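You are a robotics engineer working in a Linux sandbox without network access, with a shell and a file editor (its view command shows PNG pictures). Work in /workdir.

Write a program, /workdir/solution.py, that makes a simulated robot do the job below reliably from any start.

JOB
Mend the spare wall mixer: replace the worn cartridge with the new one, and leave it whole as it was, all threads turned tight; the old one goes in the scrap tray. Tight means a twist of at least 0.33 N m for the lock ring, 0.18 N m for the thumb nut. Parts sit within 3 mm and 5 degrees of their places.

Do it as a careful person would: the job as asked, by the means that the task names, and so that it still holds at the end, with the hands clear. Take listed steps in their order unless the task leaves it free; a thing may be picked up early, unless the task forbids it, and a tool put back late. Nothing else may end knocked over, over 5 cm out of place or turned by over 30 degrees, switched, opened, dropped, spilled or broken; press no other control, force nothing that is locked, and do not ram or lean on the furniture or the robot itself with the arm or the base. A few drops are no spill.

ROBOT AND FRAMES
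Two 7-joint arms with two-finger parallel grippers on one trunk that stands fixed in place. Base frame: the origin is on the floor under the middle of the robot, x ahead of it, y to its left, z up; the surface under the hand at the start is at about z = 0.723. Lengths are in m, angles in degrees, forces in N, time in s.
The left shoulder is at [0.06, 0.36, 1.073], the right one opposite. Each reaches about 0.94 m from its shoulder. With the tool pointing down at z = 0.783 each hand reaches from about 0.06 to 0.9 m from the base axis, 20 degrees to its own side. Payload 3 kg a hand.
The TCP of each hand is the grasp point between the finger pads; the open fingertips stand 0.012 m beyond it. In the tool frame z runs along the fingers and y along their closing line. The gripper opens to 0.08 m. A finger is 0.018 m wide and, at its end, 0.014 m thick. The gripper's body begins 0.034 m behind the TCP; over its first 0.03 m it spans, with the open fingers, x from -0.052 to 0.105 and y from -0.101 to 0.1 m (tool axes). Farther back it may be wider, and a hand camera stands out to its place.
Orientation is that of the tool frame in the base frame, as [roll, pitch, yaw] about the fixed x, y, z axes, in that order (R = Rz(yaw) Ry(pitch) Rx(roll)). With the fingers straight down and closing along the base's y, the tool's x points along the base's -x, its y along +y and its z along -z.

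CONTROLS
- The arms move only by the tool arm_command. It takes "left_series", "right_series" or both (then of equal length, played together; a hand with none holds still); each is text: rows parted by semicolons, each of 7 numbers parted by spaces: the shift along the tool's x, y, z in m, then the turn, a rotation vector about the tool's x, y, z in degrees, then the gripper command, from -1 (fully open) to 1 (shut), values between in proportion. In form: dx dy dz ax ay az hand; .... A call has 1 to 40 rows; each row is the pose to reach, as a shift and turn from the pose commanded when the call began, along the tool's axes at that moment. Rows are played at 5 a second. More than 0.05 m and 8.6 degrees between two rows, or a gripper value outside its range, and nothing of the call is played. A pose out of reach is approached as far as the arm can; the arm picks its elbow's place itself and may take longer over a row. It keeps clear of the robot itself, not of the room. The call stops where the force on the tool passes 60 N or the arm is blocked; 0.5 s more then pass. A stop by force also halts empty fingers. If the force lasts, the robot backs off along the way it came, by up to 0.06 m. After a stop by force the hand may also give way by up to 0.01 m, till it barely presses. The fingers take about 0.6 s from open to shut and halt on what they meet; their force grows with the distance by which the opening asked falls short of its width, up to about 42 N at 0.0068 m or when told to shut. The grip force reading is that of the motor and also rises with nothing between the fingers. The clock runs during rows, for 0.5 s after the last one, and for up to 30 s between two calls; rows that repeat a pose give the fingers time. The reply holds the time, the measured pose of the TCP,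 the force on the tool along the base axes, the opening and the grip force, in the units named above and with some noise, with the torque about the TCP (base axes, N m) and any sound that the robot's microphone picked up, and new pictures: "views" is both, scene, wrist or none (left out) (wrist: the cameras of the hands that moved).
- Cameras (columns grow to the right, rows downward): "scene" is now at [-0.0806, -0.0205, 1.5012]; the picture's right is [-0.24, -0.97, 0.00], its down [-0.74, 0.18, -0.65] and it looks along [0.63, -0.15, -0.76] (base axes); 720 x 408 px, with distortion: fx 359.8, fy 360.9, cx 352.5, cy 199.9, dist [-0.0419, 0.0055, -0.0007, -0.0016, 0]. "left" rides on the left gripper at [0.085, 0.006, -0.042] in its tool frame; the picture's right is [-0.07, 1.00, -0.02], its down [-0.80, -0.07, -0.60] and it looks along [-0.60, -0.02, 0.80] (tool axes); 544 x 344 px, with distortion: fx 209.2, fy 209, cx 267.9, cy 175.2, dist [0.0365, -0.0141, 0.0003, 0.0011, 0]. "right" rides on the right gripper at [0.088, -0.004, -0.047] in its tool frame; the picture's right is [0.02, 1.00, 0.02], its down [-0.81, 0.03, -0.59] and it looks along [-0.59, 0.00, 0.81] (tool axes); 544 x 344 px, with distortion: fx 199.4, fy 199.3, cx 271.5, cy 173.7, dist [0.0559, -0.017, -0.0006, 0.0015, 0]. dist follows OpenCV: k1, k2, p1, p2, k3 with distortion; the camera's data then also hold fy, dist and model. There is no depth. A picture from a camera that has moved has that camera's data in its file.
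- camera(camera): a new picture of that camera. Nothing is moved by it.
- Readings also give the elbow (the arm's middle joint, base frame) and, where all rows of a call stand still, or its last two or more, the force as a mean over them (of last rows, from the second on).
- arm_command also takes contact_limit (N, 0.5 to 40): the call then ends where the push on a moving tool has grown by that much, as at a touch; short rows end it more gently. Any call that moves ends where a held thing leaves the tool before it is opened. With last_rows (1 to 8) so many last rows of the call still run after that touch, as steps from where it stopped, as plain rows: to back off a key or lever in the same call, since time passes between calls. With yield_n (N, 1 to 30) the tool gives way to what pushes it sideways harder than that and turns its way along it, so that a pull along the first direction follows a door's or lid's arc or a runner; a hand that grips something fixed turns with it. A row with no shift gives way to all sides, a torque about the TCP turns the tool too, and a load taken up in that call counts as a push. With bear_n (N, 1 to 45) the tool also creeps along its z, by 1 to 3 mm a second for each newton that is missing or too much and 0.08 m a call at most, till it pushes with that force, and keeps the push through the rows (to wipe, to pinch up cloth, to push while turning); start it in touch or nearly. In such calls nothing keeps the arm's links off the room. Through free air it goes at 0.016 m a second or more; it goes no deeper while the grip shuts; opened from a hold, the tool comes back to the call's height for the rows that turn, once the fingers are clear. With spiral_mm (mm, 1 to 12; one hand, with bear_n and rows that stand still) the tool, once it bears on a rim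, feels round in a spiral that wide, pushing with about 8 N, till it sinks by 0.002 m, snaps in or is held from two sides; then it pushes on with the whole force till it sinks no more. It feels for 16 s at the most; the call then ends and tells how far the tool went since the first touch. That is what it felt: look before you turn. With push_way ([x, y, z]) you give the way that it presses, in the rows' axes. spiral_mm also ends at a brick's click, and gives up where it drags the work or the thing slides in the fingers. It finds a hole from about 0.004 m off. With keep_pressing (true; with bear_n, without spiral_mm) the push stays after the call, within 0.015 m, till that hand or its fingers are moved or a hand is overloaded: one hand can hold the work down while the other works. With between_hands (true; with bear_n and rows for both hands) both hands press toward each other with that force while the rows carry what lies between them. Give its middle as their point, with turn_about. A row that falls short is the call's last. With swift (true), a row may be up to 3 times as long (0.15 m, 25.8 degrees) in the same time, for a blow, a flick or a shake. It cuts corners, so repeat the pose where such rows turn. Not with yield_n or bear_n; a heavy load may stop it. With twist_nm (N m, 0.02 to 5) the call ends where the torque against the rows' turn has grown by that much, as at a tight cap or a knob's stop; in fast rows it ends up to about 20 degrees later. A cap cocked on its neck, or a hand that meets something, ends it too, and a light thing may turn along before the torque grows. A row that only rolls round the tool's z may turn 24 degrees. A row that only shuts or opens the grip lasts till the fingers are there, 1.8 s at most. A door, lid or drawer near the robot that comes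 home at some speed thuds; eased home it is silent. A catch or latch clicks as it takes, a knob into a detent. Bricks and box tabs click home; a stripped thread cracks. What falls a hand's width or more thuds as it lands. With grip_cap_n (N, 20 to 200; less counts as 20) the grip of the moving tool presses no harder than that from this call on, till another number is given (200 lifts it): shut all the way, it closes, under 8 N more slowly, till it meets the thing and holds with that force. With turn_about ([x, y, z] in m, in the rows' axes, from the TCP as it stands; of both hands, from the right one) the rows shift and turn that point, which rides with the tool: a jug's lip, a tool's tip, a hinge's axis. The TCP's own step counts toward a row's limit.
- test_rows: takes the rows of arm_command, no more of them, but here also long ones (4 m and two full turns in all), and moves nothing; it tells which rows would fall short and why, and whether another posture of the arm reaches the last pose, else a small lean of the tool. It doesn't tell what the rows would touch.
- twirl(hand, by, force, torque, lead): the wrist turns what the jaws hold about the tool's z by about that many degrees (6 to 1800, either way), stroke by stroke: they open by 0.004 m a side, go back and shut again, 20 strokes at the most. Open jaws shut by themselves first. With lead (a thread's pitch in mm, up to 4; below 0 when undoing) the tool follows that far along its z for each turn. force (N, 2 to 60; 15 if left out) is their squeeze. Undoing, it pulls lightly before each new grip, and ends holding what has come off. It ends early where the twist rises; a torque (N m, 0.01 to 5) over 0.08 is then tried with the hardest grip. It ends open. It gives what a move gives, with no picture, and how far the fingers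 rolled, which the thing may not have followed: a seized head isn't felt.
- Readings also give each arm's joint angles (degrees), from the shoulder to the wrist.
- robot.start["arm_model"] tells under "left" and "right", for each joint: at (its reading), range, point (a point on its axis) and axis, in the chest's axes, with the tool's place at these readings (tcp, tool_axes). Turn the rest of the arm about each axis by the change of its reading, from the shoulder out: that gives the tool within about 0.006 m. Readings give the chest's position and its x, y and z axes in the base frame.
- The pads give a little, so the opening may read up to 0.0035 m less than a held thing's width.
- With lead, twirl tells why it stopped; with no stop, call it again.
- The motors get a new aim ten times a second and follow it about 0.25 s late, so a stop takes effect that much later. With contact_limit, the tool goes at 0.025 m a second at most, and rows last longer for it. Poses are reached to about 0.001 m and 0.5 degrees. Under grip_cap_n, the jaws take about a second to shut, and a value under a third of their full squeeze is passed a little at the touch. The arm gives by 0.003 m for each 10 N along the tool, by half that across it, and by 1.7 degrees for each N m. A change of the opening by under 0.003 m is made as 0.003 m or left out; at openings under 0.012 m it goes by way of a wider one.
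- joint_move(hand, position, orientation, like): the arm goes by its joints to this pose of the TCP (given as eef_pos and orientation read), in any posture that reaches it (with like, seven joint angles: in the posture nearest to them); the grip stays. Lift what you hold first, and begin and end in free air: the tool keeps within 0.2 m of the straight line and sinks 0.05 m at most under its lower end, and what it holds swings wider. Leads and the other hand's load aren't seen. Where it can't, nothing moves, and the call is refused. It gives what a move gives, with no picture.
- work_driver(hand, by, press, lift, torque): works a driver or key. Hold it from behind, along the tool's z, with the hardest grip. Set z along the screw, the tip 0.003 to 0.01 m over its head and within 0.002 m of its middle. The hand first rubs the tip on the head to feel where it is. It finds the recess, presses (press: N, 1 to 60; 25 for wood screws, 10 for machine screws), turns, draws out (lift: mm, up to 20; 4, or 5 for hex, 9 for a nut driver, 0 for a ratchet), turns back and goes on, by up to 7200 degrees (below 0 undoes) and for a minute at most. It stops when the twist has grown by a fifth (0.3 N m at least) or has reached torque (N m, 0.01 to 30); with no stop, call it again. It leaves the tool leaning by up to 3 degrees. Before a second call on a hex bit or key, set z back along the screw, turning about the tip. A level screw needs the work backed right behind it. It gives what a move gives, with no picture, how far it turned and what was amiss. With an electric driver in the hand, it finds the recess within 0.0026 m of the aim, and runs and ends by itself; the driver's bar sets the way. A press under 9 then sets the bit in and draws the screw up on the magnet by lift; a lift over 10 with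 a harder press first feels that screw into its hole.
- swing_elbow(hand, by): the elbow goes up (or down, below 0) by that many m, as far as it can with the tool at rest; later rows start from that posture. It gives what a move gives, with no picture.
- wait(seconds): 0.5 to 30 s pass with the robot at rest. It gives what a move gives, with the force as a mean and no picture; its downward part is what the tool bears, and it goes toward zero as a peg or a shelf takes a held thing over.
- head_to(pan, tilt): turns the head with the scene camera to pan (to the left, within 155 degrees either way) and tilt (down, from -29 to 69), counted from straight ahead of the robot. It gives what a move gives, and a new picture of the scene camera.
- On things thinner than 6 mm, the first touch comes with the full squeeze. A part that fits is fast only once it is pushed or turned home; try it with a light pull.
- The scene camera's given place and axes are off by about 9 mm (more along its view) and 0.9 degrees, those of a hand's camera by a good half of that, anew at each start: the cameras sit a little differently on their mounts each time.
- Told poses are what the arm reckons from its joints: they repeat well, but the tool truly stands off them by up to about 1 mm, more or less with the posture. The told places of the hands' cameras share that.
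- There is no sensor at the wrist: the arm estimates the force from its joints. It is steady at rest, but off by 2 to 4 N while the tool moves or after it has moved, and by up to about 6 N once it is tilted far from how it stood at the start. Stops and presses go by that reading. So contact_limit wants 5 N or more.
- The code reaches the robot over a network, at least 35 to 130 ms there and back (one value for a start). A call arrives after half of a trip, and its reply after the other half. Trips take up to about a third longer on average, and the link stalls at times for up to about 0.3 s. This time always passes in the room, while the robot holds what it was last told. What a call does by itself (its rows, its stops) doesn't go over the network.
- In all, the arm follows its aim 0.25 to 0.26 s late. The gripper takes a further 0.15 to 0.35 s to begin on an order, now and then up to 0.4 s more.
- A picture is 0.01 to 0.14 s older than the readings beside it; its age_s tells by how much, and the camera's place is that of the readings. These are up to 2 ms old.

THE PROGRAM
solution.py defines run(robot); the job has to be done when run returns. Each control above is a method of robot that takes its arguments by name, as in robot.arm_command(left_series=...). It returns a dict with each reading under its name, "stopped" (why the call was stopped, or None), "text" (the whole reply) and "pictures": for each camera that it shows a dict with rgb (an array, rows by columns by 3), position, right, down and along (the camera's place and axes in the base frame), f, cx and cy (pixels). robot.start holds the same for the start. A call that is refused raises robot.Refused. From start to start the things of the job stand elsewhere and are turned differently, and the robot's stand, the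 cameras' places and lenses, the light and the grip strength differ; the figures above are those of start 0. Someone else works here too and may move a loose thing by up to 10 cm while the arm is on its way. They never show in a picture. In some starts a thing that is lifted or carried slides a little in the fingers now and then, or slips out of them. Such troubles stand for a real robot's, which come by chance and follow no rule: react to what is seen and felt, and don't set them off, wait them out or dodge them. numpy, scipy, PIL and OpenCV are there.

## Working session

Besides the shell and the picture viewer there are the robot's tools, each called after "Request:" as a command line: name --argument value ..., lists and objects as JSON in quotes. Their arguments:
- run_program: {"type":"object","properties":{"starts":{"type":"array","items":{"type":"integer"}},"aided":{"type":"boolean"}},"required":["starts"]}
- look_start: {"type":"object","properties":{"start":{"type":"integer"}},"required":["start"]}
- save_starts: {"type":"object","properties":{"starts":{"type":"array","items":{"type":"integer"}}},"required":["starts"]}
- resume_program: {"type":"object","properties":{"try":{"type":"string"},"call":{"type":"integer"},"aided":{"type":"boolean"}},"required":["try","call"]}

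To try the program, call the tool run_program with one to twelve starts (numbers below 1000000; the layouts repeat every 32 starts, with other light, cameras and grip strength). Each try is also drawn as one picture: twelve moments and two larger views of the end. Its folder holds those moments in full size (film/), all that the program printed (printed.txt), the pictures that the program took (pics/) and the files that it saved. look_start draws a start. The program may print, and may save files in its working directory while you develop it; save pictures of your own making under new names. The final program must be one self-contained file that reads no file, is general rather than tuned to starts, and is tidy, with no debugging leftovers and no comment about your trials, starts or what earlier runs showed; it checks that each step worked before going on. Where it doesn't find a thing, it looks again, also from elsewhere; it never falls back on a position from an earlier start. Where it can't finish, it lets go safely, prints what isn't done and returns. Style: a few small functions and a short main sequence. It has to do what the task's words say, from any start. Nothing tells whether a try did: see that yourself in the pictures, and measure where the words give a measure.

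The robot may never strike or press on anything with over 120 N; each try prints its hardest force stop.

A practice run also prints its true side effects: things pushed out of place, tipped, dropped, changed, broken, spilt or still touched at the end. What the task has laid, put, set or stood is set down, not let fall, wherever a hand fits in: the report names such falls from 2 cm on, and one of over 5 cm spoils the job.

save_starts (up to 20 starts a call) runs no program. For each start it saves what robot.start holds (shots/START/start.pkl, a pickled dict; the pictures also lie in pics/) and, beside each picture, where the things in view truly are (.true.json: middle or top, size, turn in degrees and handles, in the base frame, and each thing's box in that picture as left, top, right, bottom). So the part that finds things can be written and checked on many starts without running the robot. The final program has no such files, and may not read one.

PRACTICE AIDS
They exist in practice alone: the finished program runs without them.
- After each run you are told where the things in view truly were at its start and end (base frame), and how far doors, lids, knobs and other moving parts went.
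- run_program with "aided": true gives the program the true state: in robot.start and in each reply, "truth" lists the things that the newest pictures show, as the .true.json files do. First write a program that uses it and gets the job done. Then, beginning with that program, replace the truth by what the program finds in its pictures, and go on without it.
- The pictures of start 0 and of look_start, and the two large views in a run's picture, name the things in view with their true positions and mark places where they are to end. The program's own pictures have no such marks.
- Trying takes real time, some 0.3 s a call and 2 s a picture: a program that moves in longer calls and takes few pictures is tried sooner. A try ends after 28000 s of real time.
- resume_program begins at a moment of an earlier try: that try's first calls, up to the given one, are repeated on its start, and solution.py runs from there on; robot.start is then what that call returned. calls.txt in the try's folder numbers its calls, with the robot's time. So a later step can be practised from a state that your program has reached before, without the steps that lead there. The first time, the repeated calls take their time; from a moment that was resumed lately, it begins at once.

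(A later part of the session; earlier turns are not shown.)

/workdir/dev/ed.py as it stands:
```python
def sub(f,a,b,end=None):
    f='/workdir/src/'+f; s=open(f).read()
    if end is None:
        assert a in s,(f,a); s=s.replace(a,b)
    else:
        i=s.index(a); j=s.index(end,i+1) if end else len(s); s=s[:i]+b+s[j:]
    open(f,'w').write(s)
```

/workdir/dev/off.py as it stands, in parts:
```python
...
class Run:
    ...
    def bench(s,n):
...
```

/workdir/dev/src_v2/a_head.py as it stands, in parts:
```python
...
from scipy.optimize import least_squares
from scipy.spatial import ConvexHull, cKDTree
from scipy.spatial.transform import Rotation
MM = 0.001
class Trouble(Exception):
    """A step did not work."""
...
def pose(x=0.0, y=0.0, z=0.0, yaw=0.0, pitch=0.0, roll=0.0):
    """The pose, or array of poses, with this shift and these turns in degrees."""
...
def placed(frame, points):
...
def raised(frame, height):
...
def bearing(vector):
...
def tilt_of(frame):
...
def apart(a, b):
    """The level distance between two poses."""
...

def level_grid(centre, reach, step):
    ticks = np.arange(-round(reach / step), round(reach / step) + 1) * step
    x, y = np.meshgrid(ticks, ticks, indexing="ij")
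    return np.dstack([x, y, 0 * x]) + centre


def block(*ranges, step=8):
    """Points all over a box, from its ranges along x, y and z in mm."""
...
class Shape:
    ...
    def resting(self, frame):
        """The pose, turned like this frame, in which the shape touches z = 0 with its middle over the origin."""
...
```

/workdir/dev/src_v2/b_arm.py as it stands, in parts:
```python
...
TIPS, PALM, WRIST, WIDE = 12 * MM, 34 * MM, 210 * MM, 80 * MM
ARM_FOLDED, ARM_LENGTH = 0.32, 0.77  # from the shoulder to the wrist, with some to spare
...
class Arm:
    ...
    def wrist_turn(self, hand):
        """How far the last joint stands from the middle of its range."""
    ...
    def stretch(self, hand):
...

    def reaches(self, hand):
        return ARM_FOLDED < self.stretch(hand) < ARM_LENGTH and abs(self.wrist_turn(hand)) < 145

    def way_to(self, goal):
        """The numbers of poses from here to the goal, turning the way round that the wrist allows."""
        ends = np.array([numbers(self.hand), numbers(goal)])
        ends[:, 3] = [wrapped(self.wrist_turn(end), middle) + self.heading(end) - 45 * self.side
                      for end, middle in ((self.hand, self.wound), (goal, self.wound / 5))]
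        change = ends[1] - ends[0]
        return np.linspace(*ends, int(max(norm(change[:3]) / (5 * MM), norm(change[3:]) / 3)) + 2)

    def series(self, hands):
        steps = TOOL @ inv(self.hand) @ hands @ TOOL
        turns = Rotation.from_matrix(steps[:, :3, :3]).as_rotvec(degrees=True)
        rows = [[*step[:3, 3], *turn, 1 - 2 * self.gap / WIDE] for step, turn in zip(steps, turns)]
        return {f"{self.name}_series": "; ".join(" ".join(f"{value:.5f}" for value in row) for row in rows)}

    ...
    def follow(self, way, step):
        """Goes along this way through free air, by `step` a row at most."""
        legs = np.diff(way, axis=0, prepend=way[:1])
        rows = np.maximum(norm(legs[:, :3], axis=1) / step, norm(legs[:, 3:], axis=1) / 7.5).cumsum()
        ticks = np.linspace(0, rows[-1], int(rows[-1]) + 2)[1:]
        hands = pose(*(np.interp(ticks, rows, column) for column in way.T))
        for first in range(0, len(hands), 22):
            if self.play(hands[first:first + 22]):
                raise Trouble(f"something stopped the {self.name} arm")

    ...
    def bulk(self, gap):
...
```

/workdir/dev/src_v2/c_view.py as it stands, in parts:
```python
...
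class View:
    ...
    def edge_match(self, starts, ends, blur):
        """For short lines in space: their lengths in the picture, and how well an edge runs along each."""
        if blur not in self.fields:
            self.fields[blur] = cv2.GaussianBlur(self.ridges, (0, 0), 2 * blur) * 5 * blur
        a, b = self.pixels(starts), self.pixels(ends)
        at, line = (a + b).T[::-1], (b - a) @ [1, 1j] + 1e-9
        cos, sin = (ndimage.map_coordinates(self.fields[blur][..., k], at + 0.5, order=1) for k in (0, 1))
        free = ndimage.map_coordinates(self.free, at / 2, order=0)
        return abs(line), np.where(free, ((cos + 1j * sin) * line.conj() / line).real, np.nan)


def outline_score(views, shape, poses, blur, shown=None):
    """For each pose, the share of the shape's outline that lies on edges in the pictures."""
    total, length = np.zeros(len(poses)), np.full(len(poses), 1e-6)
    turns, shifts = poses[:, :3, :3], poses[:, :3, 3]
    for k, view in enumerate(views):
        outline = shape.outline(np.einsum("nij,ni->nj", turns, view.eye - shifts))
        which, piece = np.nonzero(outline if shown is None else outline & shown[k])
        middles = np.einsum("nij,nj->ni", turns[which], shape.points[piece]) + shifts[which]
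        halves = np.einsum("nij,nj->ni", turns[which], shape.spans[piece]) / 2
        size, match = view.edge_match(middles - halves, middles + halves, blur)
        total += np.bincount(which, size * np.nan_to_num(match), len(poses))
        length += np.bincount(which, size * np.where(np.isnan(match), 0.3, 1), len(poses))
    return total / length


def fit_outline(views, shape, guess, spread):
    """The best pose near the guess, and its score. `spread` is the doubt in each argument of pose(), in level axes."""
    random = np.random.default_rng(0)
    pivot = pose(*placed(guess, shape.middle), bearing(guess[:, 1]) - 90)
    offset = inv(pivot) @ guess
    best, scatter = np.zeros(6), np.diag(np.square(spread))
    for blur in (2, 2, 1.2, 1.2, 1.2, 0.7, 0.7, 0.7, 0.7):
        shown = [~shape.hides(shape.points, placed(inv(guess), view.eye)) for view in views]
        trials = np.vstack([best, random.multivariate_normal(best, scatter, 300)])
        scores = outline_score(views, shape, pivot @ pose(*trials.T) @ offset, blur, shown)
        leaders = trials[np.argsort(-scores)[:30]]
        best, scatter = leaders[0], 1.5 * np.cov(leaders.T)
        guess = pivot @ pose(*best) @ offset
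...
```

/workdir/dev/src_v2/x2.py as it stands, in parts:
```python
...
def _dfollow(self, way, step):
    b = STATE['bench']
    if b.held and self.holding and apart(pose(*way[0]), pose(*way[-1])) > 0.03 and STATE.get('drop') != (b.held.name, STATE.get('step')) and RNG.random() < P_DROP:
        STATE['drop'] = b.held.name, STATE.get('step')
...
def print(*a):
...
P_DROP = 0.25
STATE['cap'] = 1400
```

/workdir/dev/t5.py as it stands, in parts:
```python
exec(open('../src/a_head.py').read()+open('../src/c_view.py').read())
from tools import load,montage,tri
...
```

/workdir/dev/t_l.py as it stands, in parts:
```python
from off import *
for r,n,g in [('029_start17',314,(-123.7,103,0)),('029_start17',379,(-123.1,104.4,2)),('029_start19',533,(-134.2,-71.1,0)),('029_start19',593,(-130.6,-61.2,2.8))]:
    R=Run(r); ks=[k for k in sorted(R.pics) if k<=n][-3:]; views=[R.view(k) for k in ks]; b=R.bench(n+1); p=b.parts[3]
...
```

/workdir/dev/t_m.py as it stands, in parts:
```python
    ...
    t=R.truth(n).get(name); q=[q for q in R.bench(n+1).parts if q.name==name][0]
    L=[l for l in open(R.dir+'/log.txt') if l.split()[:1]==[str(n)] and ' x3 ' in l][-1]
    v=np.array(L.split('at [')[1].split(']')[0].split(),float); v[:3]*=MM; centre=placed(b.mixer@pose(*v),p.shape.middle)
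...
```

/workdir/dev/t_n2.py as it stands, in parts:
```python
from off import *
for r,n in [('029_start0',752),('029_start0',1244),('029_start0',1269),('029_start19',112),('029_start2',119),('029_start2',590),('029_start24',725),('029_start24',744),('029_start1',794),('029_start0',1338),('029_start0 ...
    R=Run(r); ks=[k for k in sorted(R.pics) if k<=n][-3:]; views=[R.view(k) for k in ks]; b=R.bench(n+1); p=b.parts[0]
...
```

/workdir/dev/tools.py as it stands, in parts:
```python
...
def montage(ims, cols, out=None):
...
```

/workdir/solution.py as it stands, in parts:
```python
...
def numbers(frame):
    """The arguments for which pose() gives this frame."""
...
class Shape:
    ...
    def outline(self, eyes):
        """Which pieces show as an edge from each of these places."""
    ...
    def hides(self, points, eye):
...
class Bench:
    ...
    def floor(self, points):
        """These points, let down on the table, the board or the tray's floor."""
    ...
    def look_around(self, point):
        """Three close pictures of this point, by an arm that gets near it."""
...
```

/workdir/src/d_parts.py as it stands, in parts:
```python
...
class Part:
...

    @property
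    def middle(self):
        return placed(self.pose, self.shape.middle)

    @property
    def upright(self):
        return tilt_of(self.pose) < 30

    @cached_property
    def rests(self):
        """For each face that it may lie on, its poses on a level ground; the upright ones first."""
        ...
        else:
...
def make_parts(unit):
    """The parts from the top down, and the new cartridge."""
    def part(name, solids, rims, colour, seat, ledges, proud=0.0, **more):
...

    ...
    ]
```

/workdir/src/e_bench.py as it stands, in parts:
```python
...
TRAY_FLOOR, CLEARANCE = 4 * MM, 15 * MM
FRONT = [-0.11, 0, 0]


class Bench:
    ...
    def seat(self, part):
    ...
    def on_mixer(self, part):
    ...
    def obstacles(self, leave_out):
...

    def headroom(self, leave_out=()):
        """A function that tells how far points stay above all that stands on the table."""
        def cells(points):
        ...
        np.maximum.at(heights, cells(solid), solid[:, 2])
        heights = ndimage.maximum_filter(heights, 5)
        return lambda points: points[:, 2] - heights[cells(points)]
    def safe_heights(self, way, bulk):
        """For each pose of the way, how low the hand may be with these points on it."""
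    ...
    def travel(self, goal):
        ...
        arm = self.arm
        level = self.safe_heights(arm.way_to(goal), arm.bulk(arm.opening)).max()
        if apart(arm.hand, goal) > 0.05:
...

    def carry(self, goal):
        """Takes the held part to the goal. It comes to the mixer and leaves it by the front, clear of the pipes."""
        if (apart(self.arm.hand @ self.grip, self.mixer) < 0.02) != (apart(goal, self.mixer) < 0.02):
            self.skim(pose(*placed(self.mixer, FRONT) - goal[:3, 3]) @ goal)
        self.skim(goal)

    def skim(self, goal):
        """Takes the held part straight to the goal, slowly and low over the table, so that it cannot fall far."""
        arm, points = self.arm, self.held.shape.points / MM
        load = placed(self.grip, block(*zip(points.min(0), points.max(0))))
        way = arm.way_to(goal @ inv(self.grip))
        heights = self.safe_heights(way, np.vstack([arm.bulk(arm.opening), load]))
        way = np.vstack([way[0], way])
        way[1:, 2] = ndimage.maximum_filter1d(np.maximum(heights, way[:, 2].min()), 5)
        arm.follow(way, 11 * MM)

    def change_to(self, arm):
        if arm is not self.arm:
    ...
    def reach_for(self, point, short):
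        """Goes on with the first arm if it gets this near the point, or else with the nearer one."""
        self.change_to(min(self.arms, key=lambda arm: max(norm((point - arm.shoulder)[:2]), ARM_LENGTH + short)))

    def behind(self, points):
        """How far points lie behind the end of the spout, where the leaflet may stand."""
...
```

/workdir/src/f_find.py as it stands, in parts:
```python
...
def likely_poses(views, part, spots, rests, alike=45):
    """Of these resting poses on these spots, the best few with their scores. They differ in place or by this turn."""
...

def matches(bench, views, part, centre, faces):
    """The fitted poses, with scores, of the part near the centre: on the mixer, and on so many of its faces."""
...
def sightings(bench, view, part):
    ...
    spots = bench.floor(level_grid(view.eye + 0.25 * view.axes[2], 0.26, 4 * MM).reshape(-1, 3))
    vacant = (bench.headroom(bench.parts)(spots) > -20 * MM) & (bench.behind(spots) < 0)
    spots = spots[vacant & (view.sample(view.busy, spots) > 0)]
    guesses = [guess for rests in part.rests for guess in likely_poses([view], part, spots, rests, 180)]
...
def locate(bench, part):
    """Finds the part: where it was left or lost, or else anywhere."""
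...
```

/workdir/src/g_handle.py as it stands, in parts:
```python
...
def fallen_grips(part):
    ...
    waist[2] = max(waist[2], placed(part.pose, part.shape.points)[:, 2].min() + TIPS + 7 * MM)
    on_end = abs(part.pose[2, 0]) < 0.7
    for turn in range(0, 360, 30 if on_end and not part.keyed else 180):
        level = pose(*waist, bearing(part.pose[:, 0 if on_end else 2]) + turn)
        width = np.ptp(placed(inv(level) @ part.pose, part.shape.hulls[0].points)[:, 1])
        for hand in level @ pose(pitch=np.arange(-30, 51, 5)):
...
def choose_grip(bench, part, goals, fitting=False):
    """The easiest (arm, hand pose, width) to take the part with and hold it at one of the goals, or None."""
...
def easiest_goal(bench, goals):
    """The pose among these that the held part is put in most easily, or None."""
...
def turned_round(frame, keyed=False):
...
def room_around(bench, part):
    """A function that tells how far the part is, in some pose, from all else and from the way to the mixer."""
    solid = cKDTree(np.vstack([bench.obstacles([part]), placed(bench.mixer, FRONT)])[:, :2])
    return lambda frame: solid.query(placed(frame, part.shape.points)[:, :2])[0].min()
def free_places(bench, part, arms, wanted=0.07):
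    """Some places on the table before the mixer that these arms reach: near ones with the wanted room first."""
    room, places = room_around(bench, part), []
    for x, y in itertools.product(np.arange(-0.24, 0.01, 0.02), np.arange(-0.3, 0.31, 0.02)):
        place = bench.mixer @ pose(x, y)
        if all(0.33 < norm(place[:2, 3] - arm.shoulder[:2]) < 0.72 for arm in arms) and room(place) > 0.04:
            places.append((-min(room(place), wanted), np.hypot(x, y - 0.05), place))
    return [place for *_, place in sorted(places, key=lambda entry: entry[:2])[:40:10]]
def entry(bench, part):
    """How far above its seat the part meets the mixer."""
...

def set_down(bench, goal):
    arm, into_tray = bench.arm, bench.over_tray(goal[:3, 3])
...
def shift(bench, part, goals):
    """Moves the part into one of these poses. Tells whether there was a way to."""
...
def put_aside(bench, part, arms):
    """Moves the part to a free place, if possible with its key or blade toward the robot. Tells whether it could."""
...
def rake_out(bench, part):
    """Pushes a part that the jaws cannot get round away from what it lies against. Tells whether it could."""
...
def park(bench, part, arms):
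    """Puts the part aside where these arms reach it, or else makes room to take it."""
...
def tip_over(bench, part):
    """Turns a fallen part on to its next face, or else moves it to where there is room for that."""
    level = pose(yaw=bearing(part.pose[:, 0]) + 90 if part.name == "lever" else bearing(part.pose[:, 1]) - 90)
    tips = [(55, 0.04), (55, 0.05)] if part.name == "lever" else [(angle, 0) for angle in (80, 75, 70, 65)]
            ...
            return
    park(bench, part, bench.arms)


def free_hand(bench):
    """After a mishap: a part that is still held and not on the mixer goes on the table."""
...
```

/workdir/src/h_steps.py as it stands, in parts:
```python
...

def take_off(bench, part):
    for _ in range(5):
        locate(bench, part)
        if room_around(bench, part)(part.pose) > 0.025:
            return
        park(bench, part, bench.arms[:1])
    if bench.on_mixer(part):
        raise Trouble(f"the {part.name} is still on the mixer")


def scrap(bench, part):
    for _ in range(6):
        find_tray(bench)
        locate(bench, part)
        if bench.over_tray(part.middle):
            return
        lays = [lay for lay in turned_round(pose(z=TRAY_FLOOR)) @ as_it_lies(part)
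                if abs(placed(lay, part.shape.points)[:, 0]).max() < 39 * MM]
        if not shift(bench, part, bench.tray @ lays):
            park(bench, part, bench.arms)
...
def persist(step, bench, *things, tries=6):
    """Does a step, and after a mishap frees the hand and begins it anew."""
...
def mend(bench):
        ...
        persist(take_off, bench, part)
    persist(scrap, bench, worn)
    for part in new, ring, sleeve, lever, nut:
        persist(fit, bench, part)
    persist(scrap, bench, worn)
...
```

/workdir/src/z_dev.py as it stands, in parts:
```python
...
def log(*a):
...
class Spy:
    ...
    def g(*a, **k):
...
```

```bash
cd /workdir/dev && cat > e.py <<'EOF'
from ed import sub
sub('a_head.py','from scipy.spatial import','from scipy.sparse.csgraph import dijkstra\nfrom scipy.spatial import')
sub('b_arm.py','    def reaches(','''    def covers(self, point, short):
        """Whether the arm gets this near the point without crossing over to the other arm."""
        offset = point - self.shoulder
        return norm(offset[:2]) < ARM_LENGTH + short and self.side * bearing(offset) > -62

    def reaches(self, hand):
        return (ARM_FOLDED < self.stretch(hand) < ARM_LENGTH and abs(self.wrist_turn(hand)) < 145
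                and self.covers(hand[:3, 3], WRIST))

''','    def way_to(')
sub('e_bench.py','''        self.change_to(min(self.arms, key=lambda arm: max(norm((point - arm.shoulder)[:2]), ARM_LENGTH + short)))
''','''        nearer = min(self.arms, key=lambda arm: norm(point - arm.shoulder))
        self.change_to(self.arms[0] if self.arms[0].covers(point, short) else nearer)
''')
sub('e_bench.py','FRONT = [-0.11, 0, 0]\n','''FRONT = [-0.11, 0, 0]  # kept free for the way to the mixer
WORK_AREA = np.array([[x, y, 0] for x in np.arange(-0.24, 0.01, 0.02) for y in np.arange(-0.3, 0.31, 0.02)])
''')
sub('e_bench.py','''    def headroom(self, leave_out=()):
        """A function that tells how far points stay above all that stands on the table."""''','''    def headroom(self, leave_out=(), margin=6 * MM):
        """A function that tells how far points stay above all that stands on the table within the margin."""''')
sub('e_bench.py','maximum_filter(heights, 5)','maximum_filter(heights, 2 * round(margin / (3 * MM)) + 1)')
sub('e_bench.py','    def carry(','''    def carry(self, goal):
        """Takes the held part to the goal, round other things rather than over them."""
        ends = [placed(frame, self.held.shape.points).mean(0) for frame in (goal, self.arm.hand @ self.grip)]
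        shifts = pose(*(placed(self.mixer, WORK_AREA[::2]) - ends[0]).T)
        shifts = [shift for shift in shifts if self.arm.reaches(shift @ goal @ inv(self.grip))]
        stations = np.array(ends + [placed(shift, ends[0]) for shift in shifts])
        stations[:, 2] = self.mixer[2, 3] - 4 * MM
        legs = np.linspace(stations[:, None], stations, 40)
        heights = [-self.headroom([self.held], margin * MM)(legs.reshape(-1, 3)) for margin in (15, 30, 45)]
        costs = np.reshape(heights, (-1, *legs.shape[1:3])).mean(0) * (norm(legs[-1] - legs[0], axis=2) + 5 * MM)
        onward, station = dijkstra(costs, indices=0, return_predecessors=True)[1], 1
        while station := onward[station]:
            self.skim(shifts[station - 2] @ goal)
        self.skim(goal)

''','    def skim(')
sub('g_handle.py','''    for x, y in itertools.product(np.arange(-0.24, 0.01, 0.02), np.arange(-0.3, 0.31, 0.02)):
''','''    for x, y, _ in WORK_AREA:
''')
sub('f_find.py','''(bench.behind(spots) < 0)
''','''(bench.behind(spots) < 0) & (spots[:, 0] > 0.32)
''')
sub('h_steps.py','def take_off(','''def take_off(bench, part):
    for _ in range(4):
        locate(bench, part)
        if not bench.on_mixer(part):
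            return
        park(bench, part, bench.arms[:1])
    raise Trouble(f"the {part.name} is still on the mixer")


def spread_out(bench, parts):
    """Moves parts that have fallen close to something to free places, while the mixer is low."""
    for part in parts:
        if part.pose is None or room_around(bench, part)(part.pose) < 0.06:
            locate(bench, part)
            if not put_aside(bench, part, bench.arms[:1]) and rake_out(bench, part):
                locate(bench, part)


''','def scrap(')
sub('h_steps.py','''    persist(scrap, bench, worn)
    for part in new''','''    persist(scrap, bench, worn)
    persist(spread_out, bench, [ring, sleeve, lever, nut])
    for part in new''')
EOF
python3 e.py
cat > t_r.py <<'EOF'
from off import *
ims=[]
for r in ['029_start0','029_start17','029_start19','029_start24','027_start6','029_start8']:
    R=Run(r)
    for l in open(R.dir+'/log.txt'):
        w=l.split()
        if len(w)>3 and w[2] in('set_down','insert'):
            n=int(w[0])
            if n+1 not in R.calls: continue
            b=R.bench(n+1)
            if not b.held: continue
            if w[2]=='insert': goal=raised(b.seat(b.held),entry(b,b.held)+CLEARANCE)
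            else: v=np.array(l.split('[')[1].split(']')[0].split(),float); v[:3]*=MM; goal=raised(b.mixer@pose(*v),CLEARANCE)
            P=[(b.arm.hand@b.grip)[:3,3]]; b.skim=lambda g:P.append(g[:3,3]); t=time.time(); b.carry(goal); t=time.time()-t
            im=np.full((200,300,3),255,np.uint8); px=lambda p:(np.array([170,60])-placed(inv(b.mixer),p)[...,1::-1]*400+[-30,10]).astype(int)
            for q in px(b.obstacles([b.held])): cv2.circle(im,tuple(q.tolist()),0,(90,90,90))
            cv2.polylines(im,[px(np.array(P)).astype(np.int32)],False,(255,0,0),1)
            for q in px(np.array(P)): cv2.circle(im,tuple(q.tolist()),2,(255,0,0))
            cv2.putText(im,f'{r} {n} {b.held.name} {t:.1f}',(2,196),0,.4,(0,0,255)); ims.append(im)
print(len(ims)); montage(ims[::max(1,len(ims)//30)][:30],6,'m1.png')
EOF
python3 -W ignore t_r.py
```

```text
71
```

View /workdir/dev/m1.png

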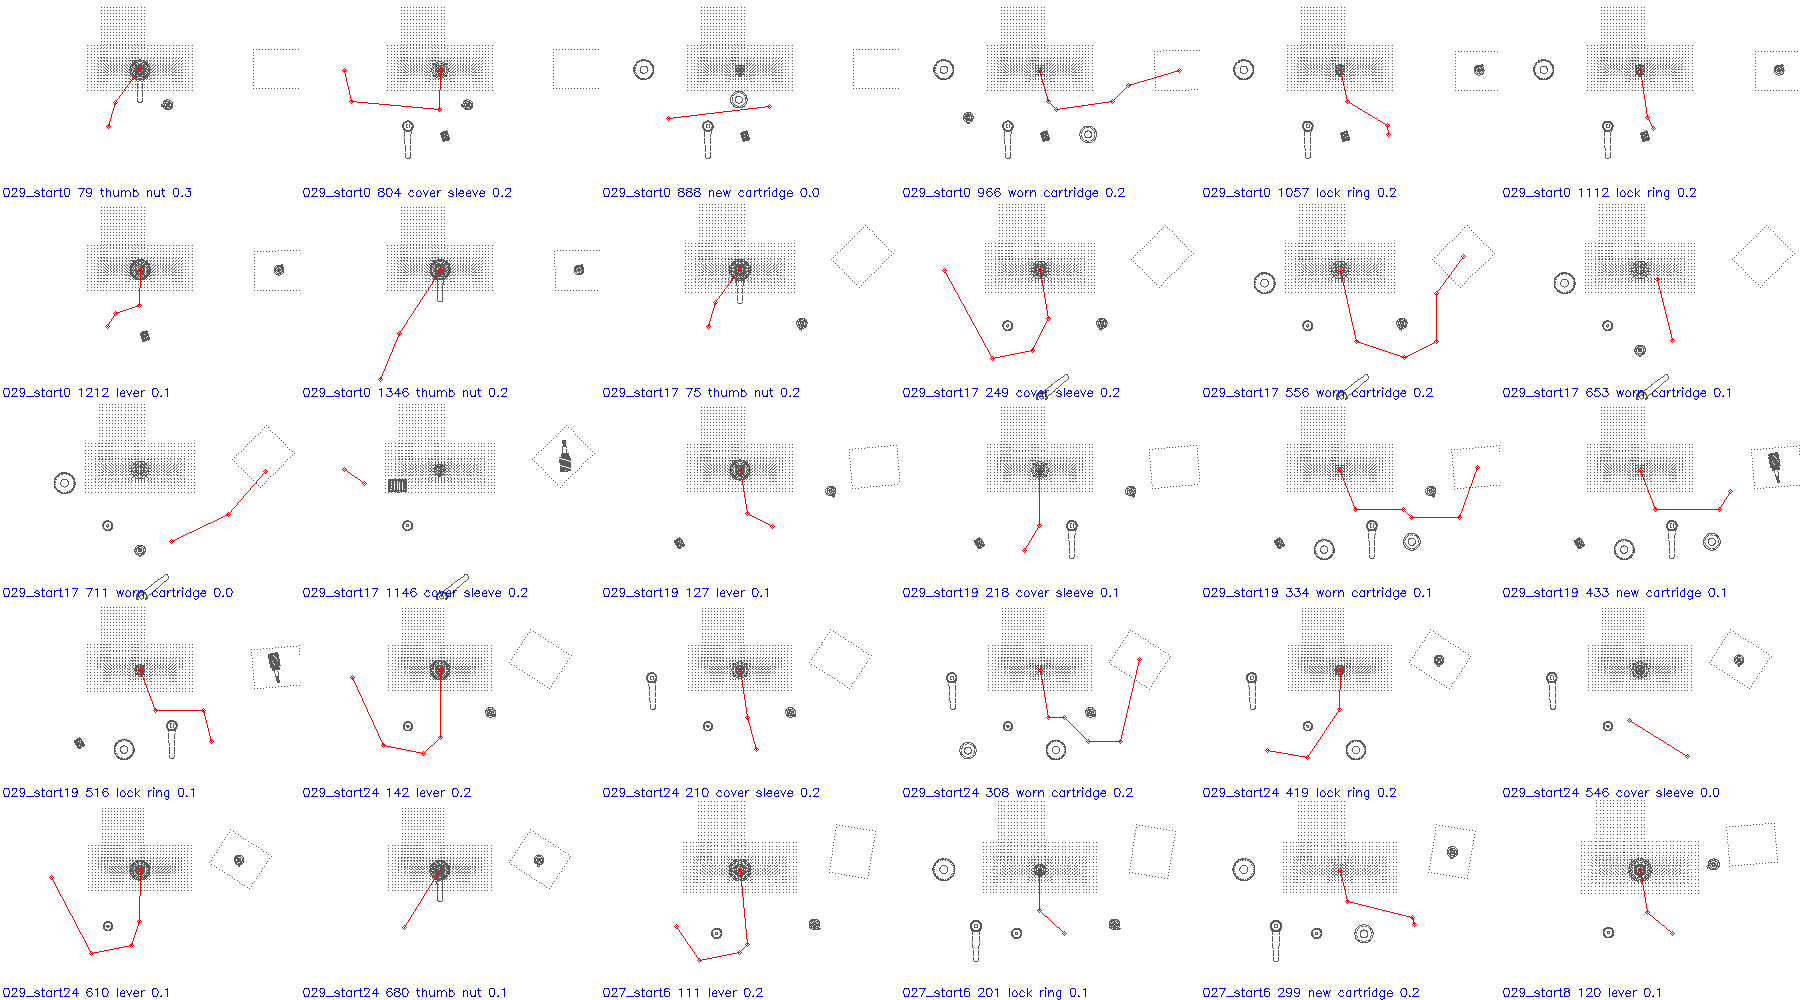

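```bash
cd /workdir/dev && cat > e.py <<'EOF'
from ed import sub
sub('a_head.py','def level_grid(','''def paced(way, step=5 * MM, turn=3):
    """The numbers of poses spread evenly along this way of such numbers, at most a step and a turn apart."""
    legs = np.diff(way, axis=0, prepend=way[:1])
    count = np.maximum(norm(legs[:, :3], axis=1) / step, norm(legs[:, 3:], axis=1) / turn).cumsum()
    ticks = np.linspace(0, count[-1], int(count[-1]) + 2)
    return np.transpose([np.interp(ticks, count, column) for column in way.T])


def level_grid(''')
sub('b_arm.py','''        change = ends[1] - ends[0]
''','''        return ends

''','    def series(')
sub('b_arm.py','"""The numbers of poses from here to the goal, turning','"""The numbers of this pose and of the goal, turning')
sub('b_arm.py','''        legs = np.diff(way''','''        hands = pose(*paced(way, step, 7.5)[1:].T)
''','        for first in')
sub('e_bench.py','self.safe_heights(arm.way_to(goal),','self.safe_heights(paced(arm.way_to(goal)),')
sub('e_bench.py','    def carry(','''    def route(self, start, end):
        """The corners of the way that keeps a load lowest: round other things rather than over them."""
        within_reach = [point for point in placed(self.mixer, WORK_AREA[::2]) if self.arm.covers(point, -0.05)]
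        stations = np.array([end, start, *within_reach])
        stations[:, 2] = self.mixer[2, 3] - 5 * MM
        legs = np.linspace(stations[:, None], stations, 40)
        heights = [-self.headroom([self.held], margin * MM)(legs.reshape(-1, 3)) for margin in (15, 30, 45)]
        costs = np.reshape(heights, (-1, *legs.shape[1:3])).mean(0) * (norm(legs[-1] - legs[0], axis=2) + 5 * MM)
        onward, taken = dijkstra(costs, indices=0, return_predecessors=True)[1], [1]
        while taken[-1]:
            taken.append(onward[taken[-1]])
        return stations[taken]

    def carry(self, goal):
        """Takes the held part to the goal, slowly and low over the table, so that it cannot fall far."""
        arm, points = self.arm, self.held.shape.points / MM
        load = placed(self.grip, block(*zip(points.min(0), points.max(0))))
        ends = arm.way_to(goal @ inv(self.grip))
        route = self.route(*(placed(pose(*end), load.mean(0)) for end in ends))
        way = np.linspace(*ends, len(route))
        way[:, :3] += route - np.linspace(route[0], route[-1], len(route))
        way = paced(way)
        heights = self.safe_heights(way, np.vstack([arm.bulk(arm.opening), load]))
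        way[:, 2] = ndimage.maximum_filter1d(np.maximum(heights, ends[:, 2].min()), 5)
        arm.follow(np.vstack([ends[0], way]), 11 * MM)

''','    def change_to(')
sub('e_bench.py','FRONT = [-0.11, 0, 0]  # kept free for the way to the mixer','LANE = block((-100, -100), (-140, 140), (0, 0))  # kept free before the board, to carry parts along')
sub('g_handle.py','placed(bench.mixer, FRONT)','placed(bench.mixer, LANE)')
sub('g_handle.py','from all else and from the way to the mixer','from all else and from the lane')
EOF
python3 e.py
cat > t_r.py <<'EOF'
from off import *
ims=[]
for r in ['029_start0','029_start17','029_start19','029_start24','027_start6','029_start8','029_start1','029_start15','029_start22','027_start10','027_start12','027_start21','027_start25','027_start27','027_start28','027_start29','027_start31','027_start4']:
    R=Run(r); n=min(k for k,c in R.calls.items() if c[4]['poses'].get('new cartridge') is not None); b=R.bench(n); b.arm=arm=b.arms[0]
    im=np.full((200,300,3),255,np.uint8); px=lambda p:(np.array([140,60])-placed(inv(b.mixer),p)[...,1::-1]*400).astype(int)
    for p,col in zip(b.parts[:5],[(0,0,0),(0,160,0),(0,0,255),(200,160,0),(255,0,0)]):
        sets=[turned_round(pl,p.keyed) for pl in free_places(b,p,b.arms[:1])] if p is not b.parts[4] else [turned_round(raised(b.tray,TRAY_FLOOR))]
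        for G in sets:
            if plan:=choose_grip(b,p,G): break
        else: print(r,p.name,'no plan'); continue
        b.arm=arm=plan[0]; arm.hand=plan[1]; arm.wound=arm.wrist_turn(arm.hand); arm.opening=plan[2]; b.held=p; b.grip=inv(arm.hand)@p.pose; g=easiest_goal(b,G)
        W=[]; arm.follow=lambda w,s:W.append(w); b.carry(raised(g,CLEARANCE)); p.pose=g; b.held=None
        cv2.polylines(im,[px(W[0][:,:3]).astype(np.int32)],False,col,1)
    for q in px(b.obstacles([])): cv2.circle(im,tuple(q.tolist()),0,(90,90,90))
    cv2.putText(im,r+' '+' '.join('%.0f'%(1000*room_around(b,p)(p.pose)) for p in b.parts[:4]),(2,196),0,.4,(0,0,255)); ims.append(im)
montage(ims,6,'m1.png')
EOF
python3 -W ignore t_r.py
```

```text
(no output)
```

View /workdir/dev/m1.png

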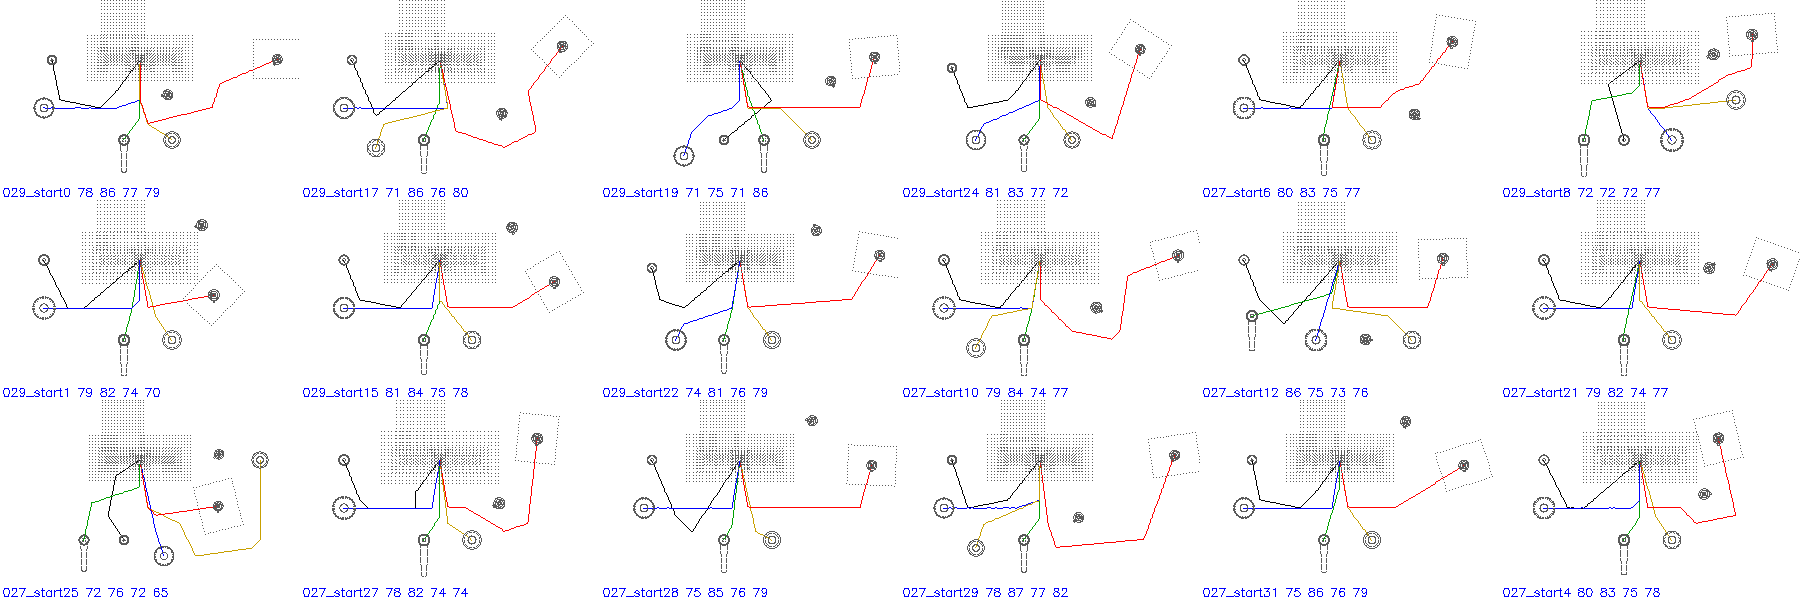

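```bash
cd /workdir/dev && python3 - <<'EOF'
from ed import sub
sub('g_handle.py','np.hypot(x, y - 0.05)','np.hypot(x + 0.05, y - 0.08)')
EOF
cat > t_t.py <<'EOF'
from off import *
for r in ['029_start0','029_start24']:
    R=Run(r); n=min(k for k,c in R.calls.items() if c[4]['poses'].get('new cartridge') is not None)
    for k in (0,1,2,3,5):
      for face in range(1,4):
        b=R.bench(n); b.parts[5].pose=b.tray.copy(); p=b.parts[k]
        if face>=len(p.rests): continue
        for q in b.parts[:k]: q.pose=b.tray.copy()
        for j in (0,len(p.rests[face])//4,len(p.rests[face])//2)[:len(p.rests[face])]:
            p.pose=b.mixer@pose(-0.2,0.1)@p.rests[face][j]
            level = pose(yaw=bearing(p.pose[:, 0]) + 90 if p.name == "lever" else bearing(p.pose[:, 1]) - 90)
            place=free_places(b,p,b.arms[:1],0.13)[0]; out=[]
            for h in (0,0.008,0.016,0.03,0.04):
                for angle in (80,75,70,65,60,55,50,45,0):
                    tipped = min(level @ pose(pitch=[angle, -angle]) @ inv(level) @ p.pose, key=tilt_of)
                    if choose_grip(b,p,turned_round(raised(place,h))@p.shape.resting(tipped)): break
                out.append(angle)
            print(r,p.name,face,j,out)
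EOF
python3 -W ignore t_t.py; ls -la m?.pkl; cat /tmp/m?.log
```

```text
029_start0 thumb nut 1 0 [60, 75, 80, 80, 80]
029_start0 thumb nut 1 9 [55, 75, 80, 80, 80]
029_start0 thumb nut 1 18 [60, 75, 80, 80, 80]
029_start0 thumb nut 2 0 [65, 75, 80, 80, 80]
029_start0 lever 1 0 [0, 0, 0, 45, 50]
029_start0 lever 1 15 [0, 0, 0, 45, 50]
029_start0 lever 1 30 [0, 0, 0, 45, 50]
029_start0 lever 2 0 [0, 0, 0, 45, 50]
029_start0 lever 2 15 [0, 0, 0, 45, 50]
029_start0 lever 2 30 [0, 0, 0, 45, 50]
029_start0 lever 3 0 [0, 0, 0, 45, 50]
029_start0 lever 3 15 [0, 0, 0, 45, 50]
029_start0 lever 3 30 [0, 0, 0, 45, 50]
029_start0 cover sleeve 1 0 [75, 80, 80, 80, 80]
029_start0 cover sleeve 1 9 [75, 80, 80, 80, 80]
029_start0 cover sleeve 1 18 [75, 80, 80, 80, 80]
029_start0 cover sleeve 2 0 [80, 80, 80, 80, 80]
029_start0 lock ring 1 0 [75, 75, 80, 80, 80]
029_start0 lock ring 1 9 [70, 75, 80, 80, 80]
029_start0 lock ring 1 18 [75, 75, 80, 80, 80]
029_start0 lock ring 2 0 [75, 80, 80, 80, 80]
029_start0 new cartridge 1 0 [80, 80, 80, 80, 80]
029_start0 new cartridge 1 9 [80, 80, 80, 80, 80]
029_start0 new cartridge 1 18 [80, 80, 80, 80, 80]
029_start24 thumb nut 1 0 [60, 75, 80, 80, 80]
029_start24 thumb nut 1 9 [60, 75, 80, 80, 80]
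029_start24 thumb nut 1 18 [60, 75, 80, 80, 80]
029_start24 thumb nut 2 0 [65, 75, 80, 80, 80]
029_start24 lever 1 0 [0, 0, 0, 45, 50]
029_start24 lever 1 15 [0, 0, 0, 45, 50]
029_start24 lever 1 30 [0, 0, 0, 45, 50]
029_start24 lever 2 0 [0, 0, 0, 45, 50]
029_start24 lever 2 15 [0, 0, 0, 45, 50]
029_start24 lever 2 30 [0, 0, 0, 45, 50]
029_start24 lever 3 0 [0, 0, 0, 45, 50]
029_start24 lever 3 15 [0, 0, 0, 45, 50]
029_start24 lever 3 30 [0, 0, 0, 45, 50]
029_start24 cover sleeve 1 0 [75, 80, 80, 80, 80]
029_start24 cover sleeve 1 9 [75, 80, 80, 80, 80]
029_start24 cover sleeve 1 18 [75, 80, 80, 80, 80]
029_start24 cover sleeve 2 0 [80, 80, 80, 80, 80]
029_start24 lock ring 1 0 [75, 75, 80, 80, 80]
029_start24 lock ring 1 9 [75, 75, 80, 80, 80]
029_start24 lock ring 1 18 [75, 75, 80, 80, 80]
029_start24 lock ring 2 0 [75, 80, 80, 80, 80]
029_start24 new cartridge 1 0 [80, 80, 80, 80, 80]
029_start24 new cartridge 1 9 [80, 80, 80, 80, 80]
029_start24 new cartridge 1 18 [80, 80, 80, 80, 80]
-rw-r--r-- 1 agent agent 546819 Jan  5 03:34 m0.pkl
-rw-r--r-- 1 agent agent 625222 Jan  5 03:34 m1.pkl
```

```bash
cd /workdir/dev && cat > e.py <<'EOF'
from ed import sub
sub('d_parts.py','''    @cached_property
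    def rests''','''    @property
    def heading(self):
        """The bearing along which it lies when it has fallen over."""
        return bearing(self.pose[:, 0 if self.name == "lever" else 2])

    @cached_property
    def rests''')
sub('g_handle.py','    on_end = abs','''    for turn in range(0, 360, 180 if part.keyed or abs(part.pose[2, 2]) < 0.7 else 30):
        level = pose(*waist, part.heading + turn)
''','        width = np.ptp')
sub('g_handle.py','    level = pose(yaw=bearing(part.pose[:, 0]) + 90','''    level, tips = pose(yaw=part.heading), [(80, 0), (75, 0), (75, 8), (70, 8), (65, 8)]  # degrees, mm over the table
    if part.name == "lever":
        level, tips = level @ pose(yaw=90), [(55, 48), (50, 40)]
    places = free_places(bench, part, bench.arms[:1], 0.13)[:2]
    for (angle, height), place in itertools.product([*tips, (0, 0)], places):
        turns = pose(pitch=min(angle, tilt_of(part.pose)) * np.array([1, -1]))
        tipped = min(level @ turns @ inv(level) @ part.pose, key=tilt_of)
        if shift(bench, part, turned_round(raised(place, height * MM)) @ part.shape.resting(tipped)):
            return
''','    park(bench, part, bench.arms)\n\n\ndef free_hand')
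EOF
python3 e.py; sleep 420; cat /tmp/m?.log; python3 -c "
import pickle
print([len(pickle.load(open(f'm{k}.pkl','rb'))) for k in (0,1)])"
```

```text
done 233
[230, 233]
```

```bash
cd /workdir/dev && sleep 20; cat > t_m2.py <<'EOF'
import pickle,numpy as np,collections
np.set_printoptions(precision=2,suppress=True,linewidth=200)
res=sum((pickle.load(open(f'm{k}.pkl','rb')) for k in (0,1)),[])
D=collections.defaultdict(list); T=collections.defaultdict(list)
for r,n,name,ok,t,C,dt in res:
    T[name].append(dt)
    C=[c for c in C if c['col']>=0.55]
    if not C: D[name,'none',ok].append(None); continue
    c=max(C,key=lambda c:c['s']/(1.25 if c['lean'] else 1)); s=c['s']/(1.25 if c['lean'] else 1); B=c['bal']
    bal=(B[:,0].real-abs(B[:,1])).sum()/(B[:,2].real-abs(B[:,3])).sum()
    bal2=(B[:,0].real-abs(B[:,1])).sum()/(B[:,2].real).sum()
    per=np.sort(B[:,0].real/(B[:,2].real+1e-6))
    good=t is not None and np.linalg.norm(c['c']-t['centre'])<0.008 and abs(c['tilt']-t['tilt'])<20
    D[name,good].append((s,bal,bal2,per[1],r,n,ok,c['rel'][:3]*1000,c['tilt'],t and np.linalg.norm(c['c']-t['centre'])*1000,t and t['tilt']))
for k in sorted(D,key=str):
    if len(k)==3: print(k,len(D[k])); continue
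    A=np.array([d[:4] for d in D[k]]); print(k,len(A))
    for j,nm in enumerate(['s','bal','bal2','med']): print('    ',nm,np.sort(A[:,j])[:7] if k[1] else np.sort(A[:,j])[::-1][:7])
for k in D:
    if len(k)==2 and not k[1]:
        for d in D[k]:
            if d[0]>0.27: print(k[0],'%.2f %.2f %.2f %.2f'%d[:4],*d[4:8],'%.0f'%d[8],d[9] and round(d[9]),d[10])
print({k:(round(np.mean(v),1),round(max(v))) for k,v in T.items()})
EOF
python3 t_m2.py
```

```text
('cover sleeve', 'none', False) 19
('cover sleeve', np.False_) 51
     s [0.39 0.35 0.31 0.28 0.28 0.28 0.27]
     bal [0.31 0.27 0.23 0.2  0.16 0.09 0.09]
     bal2 [0.13 0.12 0.1  0.08 0.06 0.05 0.04]
     med [0.38 0.35 0.33 0.3  0.29 0.28 0.25]
('cover sleeve', np.True_) 37
     s [0.37 0.39 0.41 0.43 0.44 0.44 0.45]
     bal [0.36 0.37 0.37 0.4  0.4  0.4  0.41]
     bal2 [0.23 0.29 0.33 0.33 0.34 0.36 0.37]
     med [0.38 0.42 0.42 0.42 0.43 0.43 0.44]
('lever', np.False_) 1
     s [0.17]
     bal [-0.03]
     bal2 [-0.02]
     med [0.16]
('lever', np.True_) 38
     s [0.36 0.39 0.39 0.4  0.41 0.41 0.42]
     bal [0.25 0.28 0.3  0.3  0.3  0.31 0.32]
     bal2 [0.14 0.15 0.16 0.16 0.17 0.17 0.17]
     med [0.37 0.38 0.38 0.39 0.41 0.41 0.42]
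('lock ring', 'none', False) 10
('lock ring', np.False_) 25
     s [0.35 0.34 0.34 0.32 0.32 0.32 0.32]
     bal [0.15 0.14 0.13 0.12 0.09 0.06 0.05]
     bal2 [0.13 0.1  0.08 0.07 0.05 0.03 0.03]
     med [0.61 0.6  0.58 0.52 0.51 0.51 0.5 ]
('lock ring', np.True_) 47
     s [0.38 0.42 0.45 0.45 0.45 0.45 0.46]
     bal [0.36 0.39 0.43 0.44 0.45 0.45 0.46]
     bal2 [0.32 0.35 0.4  0.4  0.41 0.41 0.41]
     med [0.33 0.43 0.45 0.47 0.48 0.48 0.48]
('new cartridge', 'none', False) 6
('new cartridge', np.False_) 2
     s [0.14 0.14]
     bal [0.15 0.13]
     bal2 [0.12 0.1 ]
     med [0.15 0.13]
('new cartridge', np.True_) 42
     s [0.26 0.34 0.34 0.34 0.35 0.35 0.36]
     bal [0.25 0.29 0.29 0.29 0.3  0.31 0.33]
     bal2 [0.2  0.21 0.22 0.22 0.22 0.23 0.26]
     med [0.28 0.28 0.29 0.33 0.34 0.37 0.38]
('thumb nut', 'none', False) 40
('thumb nut', np.False_) 8
     s [0.31 0.22 0.21 0.2  0.19 0.19 0.16]
     bal [0.17 0.13 0.07 0.06 0.05 0.02 0.02]
     bal2 [0.13 0.12 0.06 0.04 0.04 0.02 0.02]
     med [0.47 0.25 0.22 0.17 0.14 0.11 0.11]
('thumb nut', np.True_) 36
     s [0.59 0.59 0.59 0.6  0.6  0.62 0.63]
     bal [0.54 0.59 0.6  0.62 0.62 0.62 0.63]
     bal2 [0.52 0.54 0.54 0.55 0.56 0.56 0.58]
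     med [0.56 0.56 0.57 0.57 0.59 0.6  0.63]
('worn cartridge', 'none', False) 47
('worn cartridge', np.False_) 10
     s [0.17 0.17 0.17 0.16 0.16 0.16 0.13]
     bal [0.2  0.19 0.18 0.16 0.15 0.15 0.14]
     bal2 [0.17 0.16 0.15 0.14 0.13 0.12 0.12]
     med [0.27 0.25 0.25 0.25 0.25 0.22 0.17]
('worn cartridge', np.True_) 47
     s [0.26 0.29 0.29 0.29 0.29 0.3  0.3 ]
     bal [0.2  0.21 0.21 0.24 0.25 0.26 0.26]
     bal2 [0.14 0.15 0.17 0.18 0.19 0.19 0.2 ]
     med [0.27 0.28 0.28 0.29 0.3  0.3  0.31]
cover sleeve 0.28 0.31 0.13 0.25 026_start21 554 True [209.65 -54.39  27.8 ] 83 228 0
cover sleeve 0.39 -0.01 -0.01 0.38 026_start6 625 True [ 221.07 -232.13    9.84] 147 327 0
cover sleeve 0.28 0.27 0.12 0.28 026_start6 1008 True [ 217.05 -194.87   18.39] 100 313 0
cover sleeve 0.27 0.23 0.10 0.30 026_start21 503 True [208.1  -88.6   27.12] 90 233 0
cover sleeve 0.35 0.20 0.08 0.23 026_start6 990 False [ 181.97 -248.95   41.8 ] 106 328 0
cover sleeve 0.31 0.16 0.06 0.19 029_start22 1270 False [ 161.7  -212.38   35.2 ] 106 1151 90
cover sleeve 0.28 0.00 0.00 0.12 029_start7 368 False [ 176.03 -322.18   52.43] 87 505 0
lock ring 0.28 -0.00 -0.00 0.48 029_start17 498 True [-53.16  90.58  34.94] 96 88 27
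lock ring 0.28 0.01 0.00 0.48 029_start17 1122 True [-53.42  92.67  33.3 ] 96 87 27
lock ring 0.29 -0.01 -0.00 0.48 029_start17 1325 True [-53.16  91.64  34.35] 96 88 27
lock ring 0.32 0.12 0.07 0.60 029_start19 545 False [-22.57 110.21  16.21] 115 203 35
lock ring 0.35 0.06 0.03 0.61 029_start19 638 False [-45.58 107.24   2.62] 65 201 35
lock ring 0.32 -0.08 -0.04 0.50 029_start19 1135 True [-33.56  86.45 -28.98] 70 195 35
lock ring 0.30 -0.07 -0.04 0.52 029_start19 1334 False [-58.38  57.11  30.62] 66 152 35
lock ring 0.28 0.13 0.08 0.51 029_start17 460 True [-27.55 110.46  12.09] 86 86 27
lock ring 0.28 -0.00 -0.00 0.46 029_start17 900 True [-53.04  90.01  35.04] 96 88 27
lock ring 0.28 -0.01 -0.01 0.45 029_start17 1349 True [-53.    92.77  34.21] 97 88 27
lock ring 0.34 -0.07 -0.04 0.58 029_start19 654 False [-57.37  45.49  39.65] 78 145 35
lock ring 0.30 -0.09 -0.06 0.50 029_start19 842 True [-57.6   70.98  12.36] 63 163 35
lock ring 0.32 0.05 0.03 0.46 029_start19 971 False [  6.72 123.6   26.16] 125 228 35
lock ring 0.29 -0.09 -0.05 0.40 029_start19 1102 True [-55.55  17.22  26.38] 73 124 35
lock ring 0.32 -0.01 -0.01 0.49 029_start19 1309 False [-51.69  18.14  15.  ] 73 127 35
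lock ring 0.34 -0.08 -0.04 0.51 029_start19 1401 False [-55.9   18.18  26.01] 71 124 35
thumb nut 0.31 0.02 0.01 0.47 029_start15 595 False [-344.54  116.98    9.7 ] 76 350 3
{'lever': (np.float64(20.0), 44), 'worn cartridge': (np.float64(3.9), 10), 'new cartridge': (np.float64(5.6), 9), 'thumb nut': (np.float64(1.4), 4), 'lock ring': (np.float64(3.0), 6), 'cover sleeve': (np.float64(3.4), 7)}
```

```bash
cd /workdir/dev && cat > e.py <<'EOF'
from ed import sub
sub('c_view.py','"""For short lines in space: their lengths in the picture, and how well an edge runs along each."""','"""For short lines in space: their images as complex numbers, and how well an edge runs along each."""')
sub('c_view.py','return abs(line), np.where(free','return line, np.where(free')
sub('c_view.py','''        size, match = view''','''        line, match = view.edge_match(middles - halves, middles + halves, blur)
        total += np.bincount(which, abs(line) * np.nan_to_num(match), len(poses))
        length += np.bincount(which, abs(line) * np.where(np.isnan(match), 0.3, 1), len(poses))
    return total / length


def weakest_score(views, shape, frame):
    """The outline's score in the direction where it is worst, so that a straight edge alone counts for nothing."""
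    sums = np.full(2, 1e-6)
    for view in views:
        eye = placed(inv(frame), view.eye)
        shown = shape.outline(eye) & ~shape.hides(shape.points, eye)
        starts, ends = (placed(frame, shape.points + half * shape.spans)[shown] for half in (-0.5, 0.5))
        line, match = view.edge_match(starts, ends, 0.7)
        weights = np.array([np.nan_to_num(match), np.where(np.isnan(match), 0.3, 1)])
        sums += weights @ abs(line) - abs(weights @ (line ** 2 / abs(line)))
    return sums[0] / sums[1]


''','def fit_outline(')
sub('f_find.py','def matches(','''def matches(bench, views, part, centre, fallen):
    """The fitted poses, with scores, of the part near the centre: on the mixer, upright, or fallen in any way."""
    if apart(pose(*centre), bench.mixer) < 40 * MM:
        spots = raised(bench.seat(part), np.arange(0, entry(bench, part), MM))[:, :3, 3]
        for guess, _ in likely_poses(views, part, spots, pose(yaw=bearing(bench.mixer[:, 0])) @ part.rests[0]):
            yield fit_outline(views, part.shape, guess, [MM, MM, MM, 3 * part.keyed, 1, 1])
    spots = bench.floor(level_grid(centre, 20 * MM, 2.5 * MM).reshape(-1, 3))
    for rests in part.rests if fallen else part.rests[:1]:
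        for guess, _ in likely_poses(views, part, spots, rests):
            found, score = fit_outline(views, part.shape, guess, [MM, MM, 0.6 * MM, 4 * (len(rests) > 1), 0, 0])
            yield found, score
            if fallen:
                roll = 15 * (abs(found[2, 0]) < 0.5)
                leaning, score = fit_outline(views, part.shape, found, [3 * MM, 3 * MM, 4 * MM, 5, 15, roll])
                yield leaning, 0.8 * score


def measure(bench, part, guess, fallen=False):
    """Looks closely for the part near the guessed pose. Tells whether it is there."""
    centre = np.r_[placed(guess, part.shape.middle)[:2], placed(guess, part.shape.points)[:, 2].max()]
    views = bench.look_around(centre)
    found, score = max(matches(bench, views, part, centre, fallen), key=lambda match: match[1], default=(guess, 0))
    score = min(score, 1.4 * weakest_score(views, part.shape, found))
''','    doubt = ')
sub('x2.py','''    if b.held and self.holding and''','''    way = paced(way)
    if b.held and self.holding and''')
sub('x2.py',"STATE['cap'] = 1400","STATE['cap'] = 1300")
EOF
python3 e.py; cd ..; ./build.sh x2.py; python3 -m pyflakes solution.py 2>/dev/null | head; cd dev; python3 -W ignore t_r.py; python3 -W ignore - <<'EOF'
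from off import *
for r,n,k in [('029_start17',314,3),('029_start0',1244,0),('029_start19',690,3),('029_start0',760,1)]:
    R=Run(r); ks=[j for j in sorted(R.pics) if j<=n][-3:]; views=[R.view(j) for j in ks]; b=R.bench(n); p=b.parts[k]; b.look_around=lambda c:views
    print(measure(b,p,pose(*views[0].hand[:3,3]),True), p.pose is not None and numbers(inv(b.mixer)@p.pose))
EOF
```

```text
1443 ../solution.py
True [ -0.13   0.09   0.01  17.64  19.94 -19.02]
True [ -0.19  -0.     0.01 -78.46  90.     0.  ]
False False
True [ 0.   -0.    0.1  -0.48 -3.63 -0.01]
```

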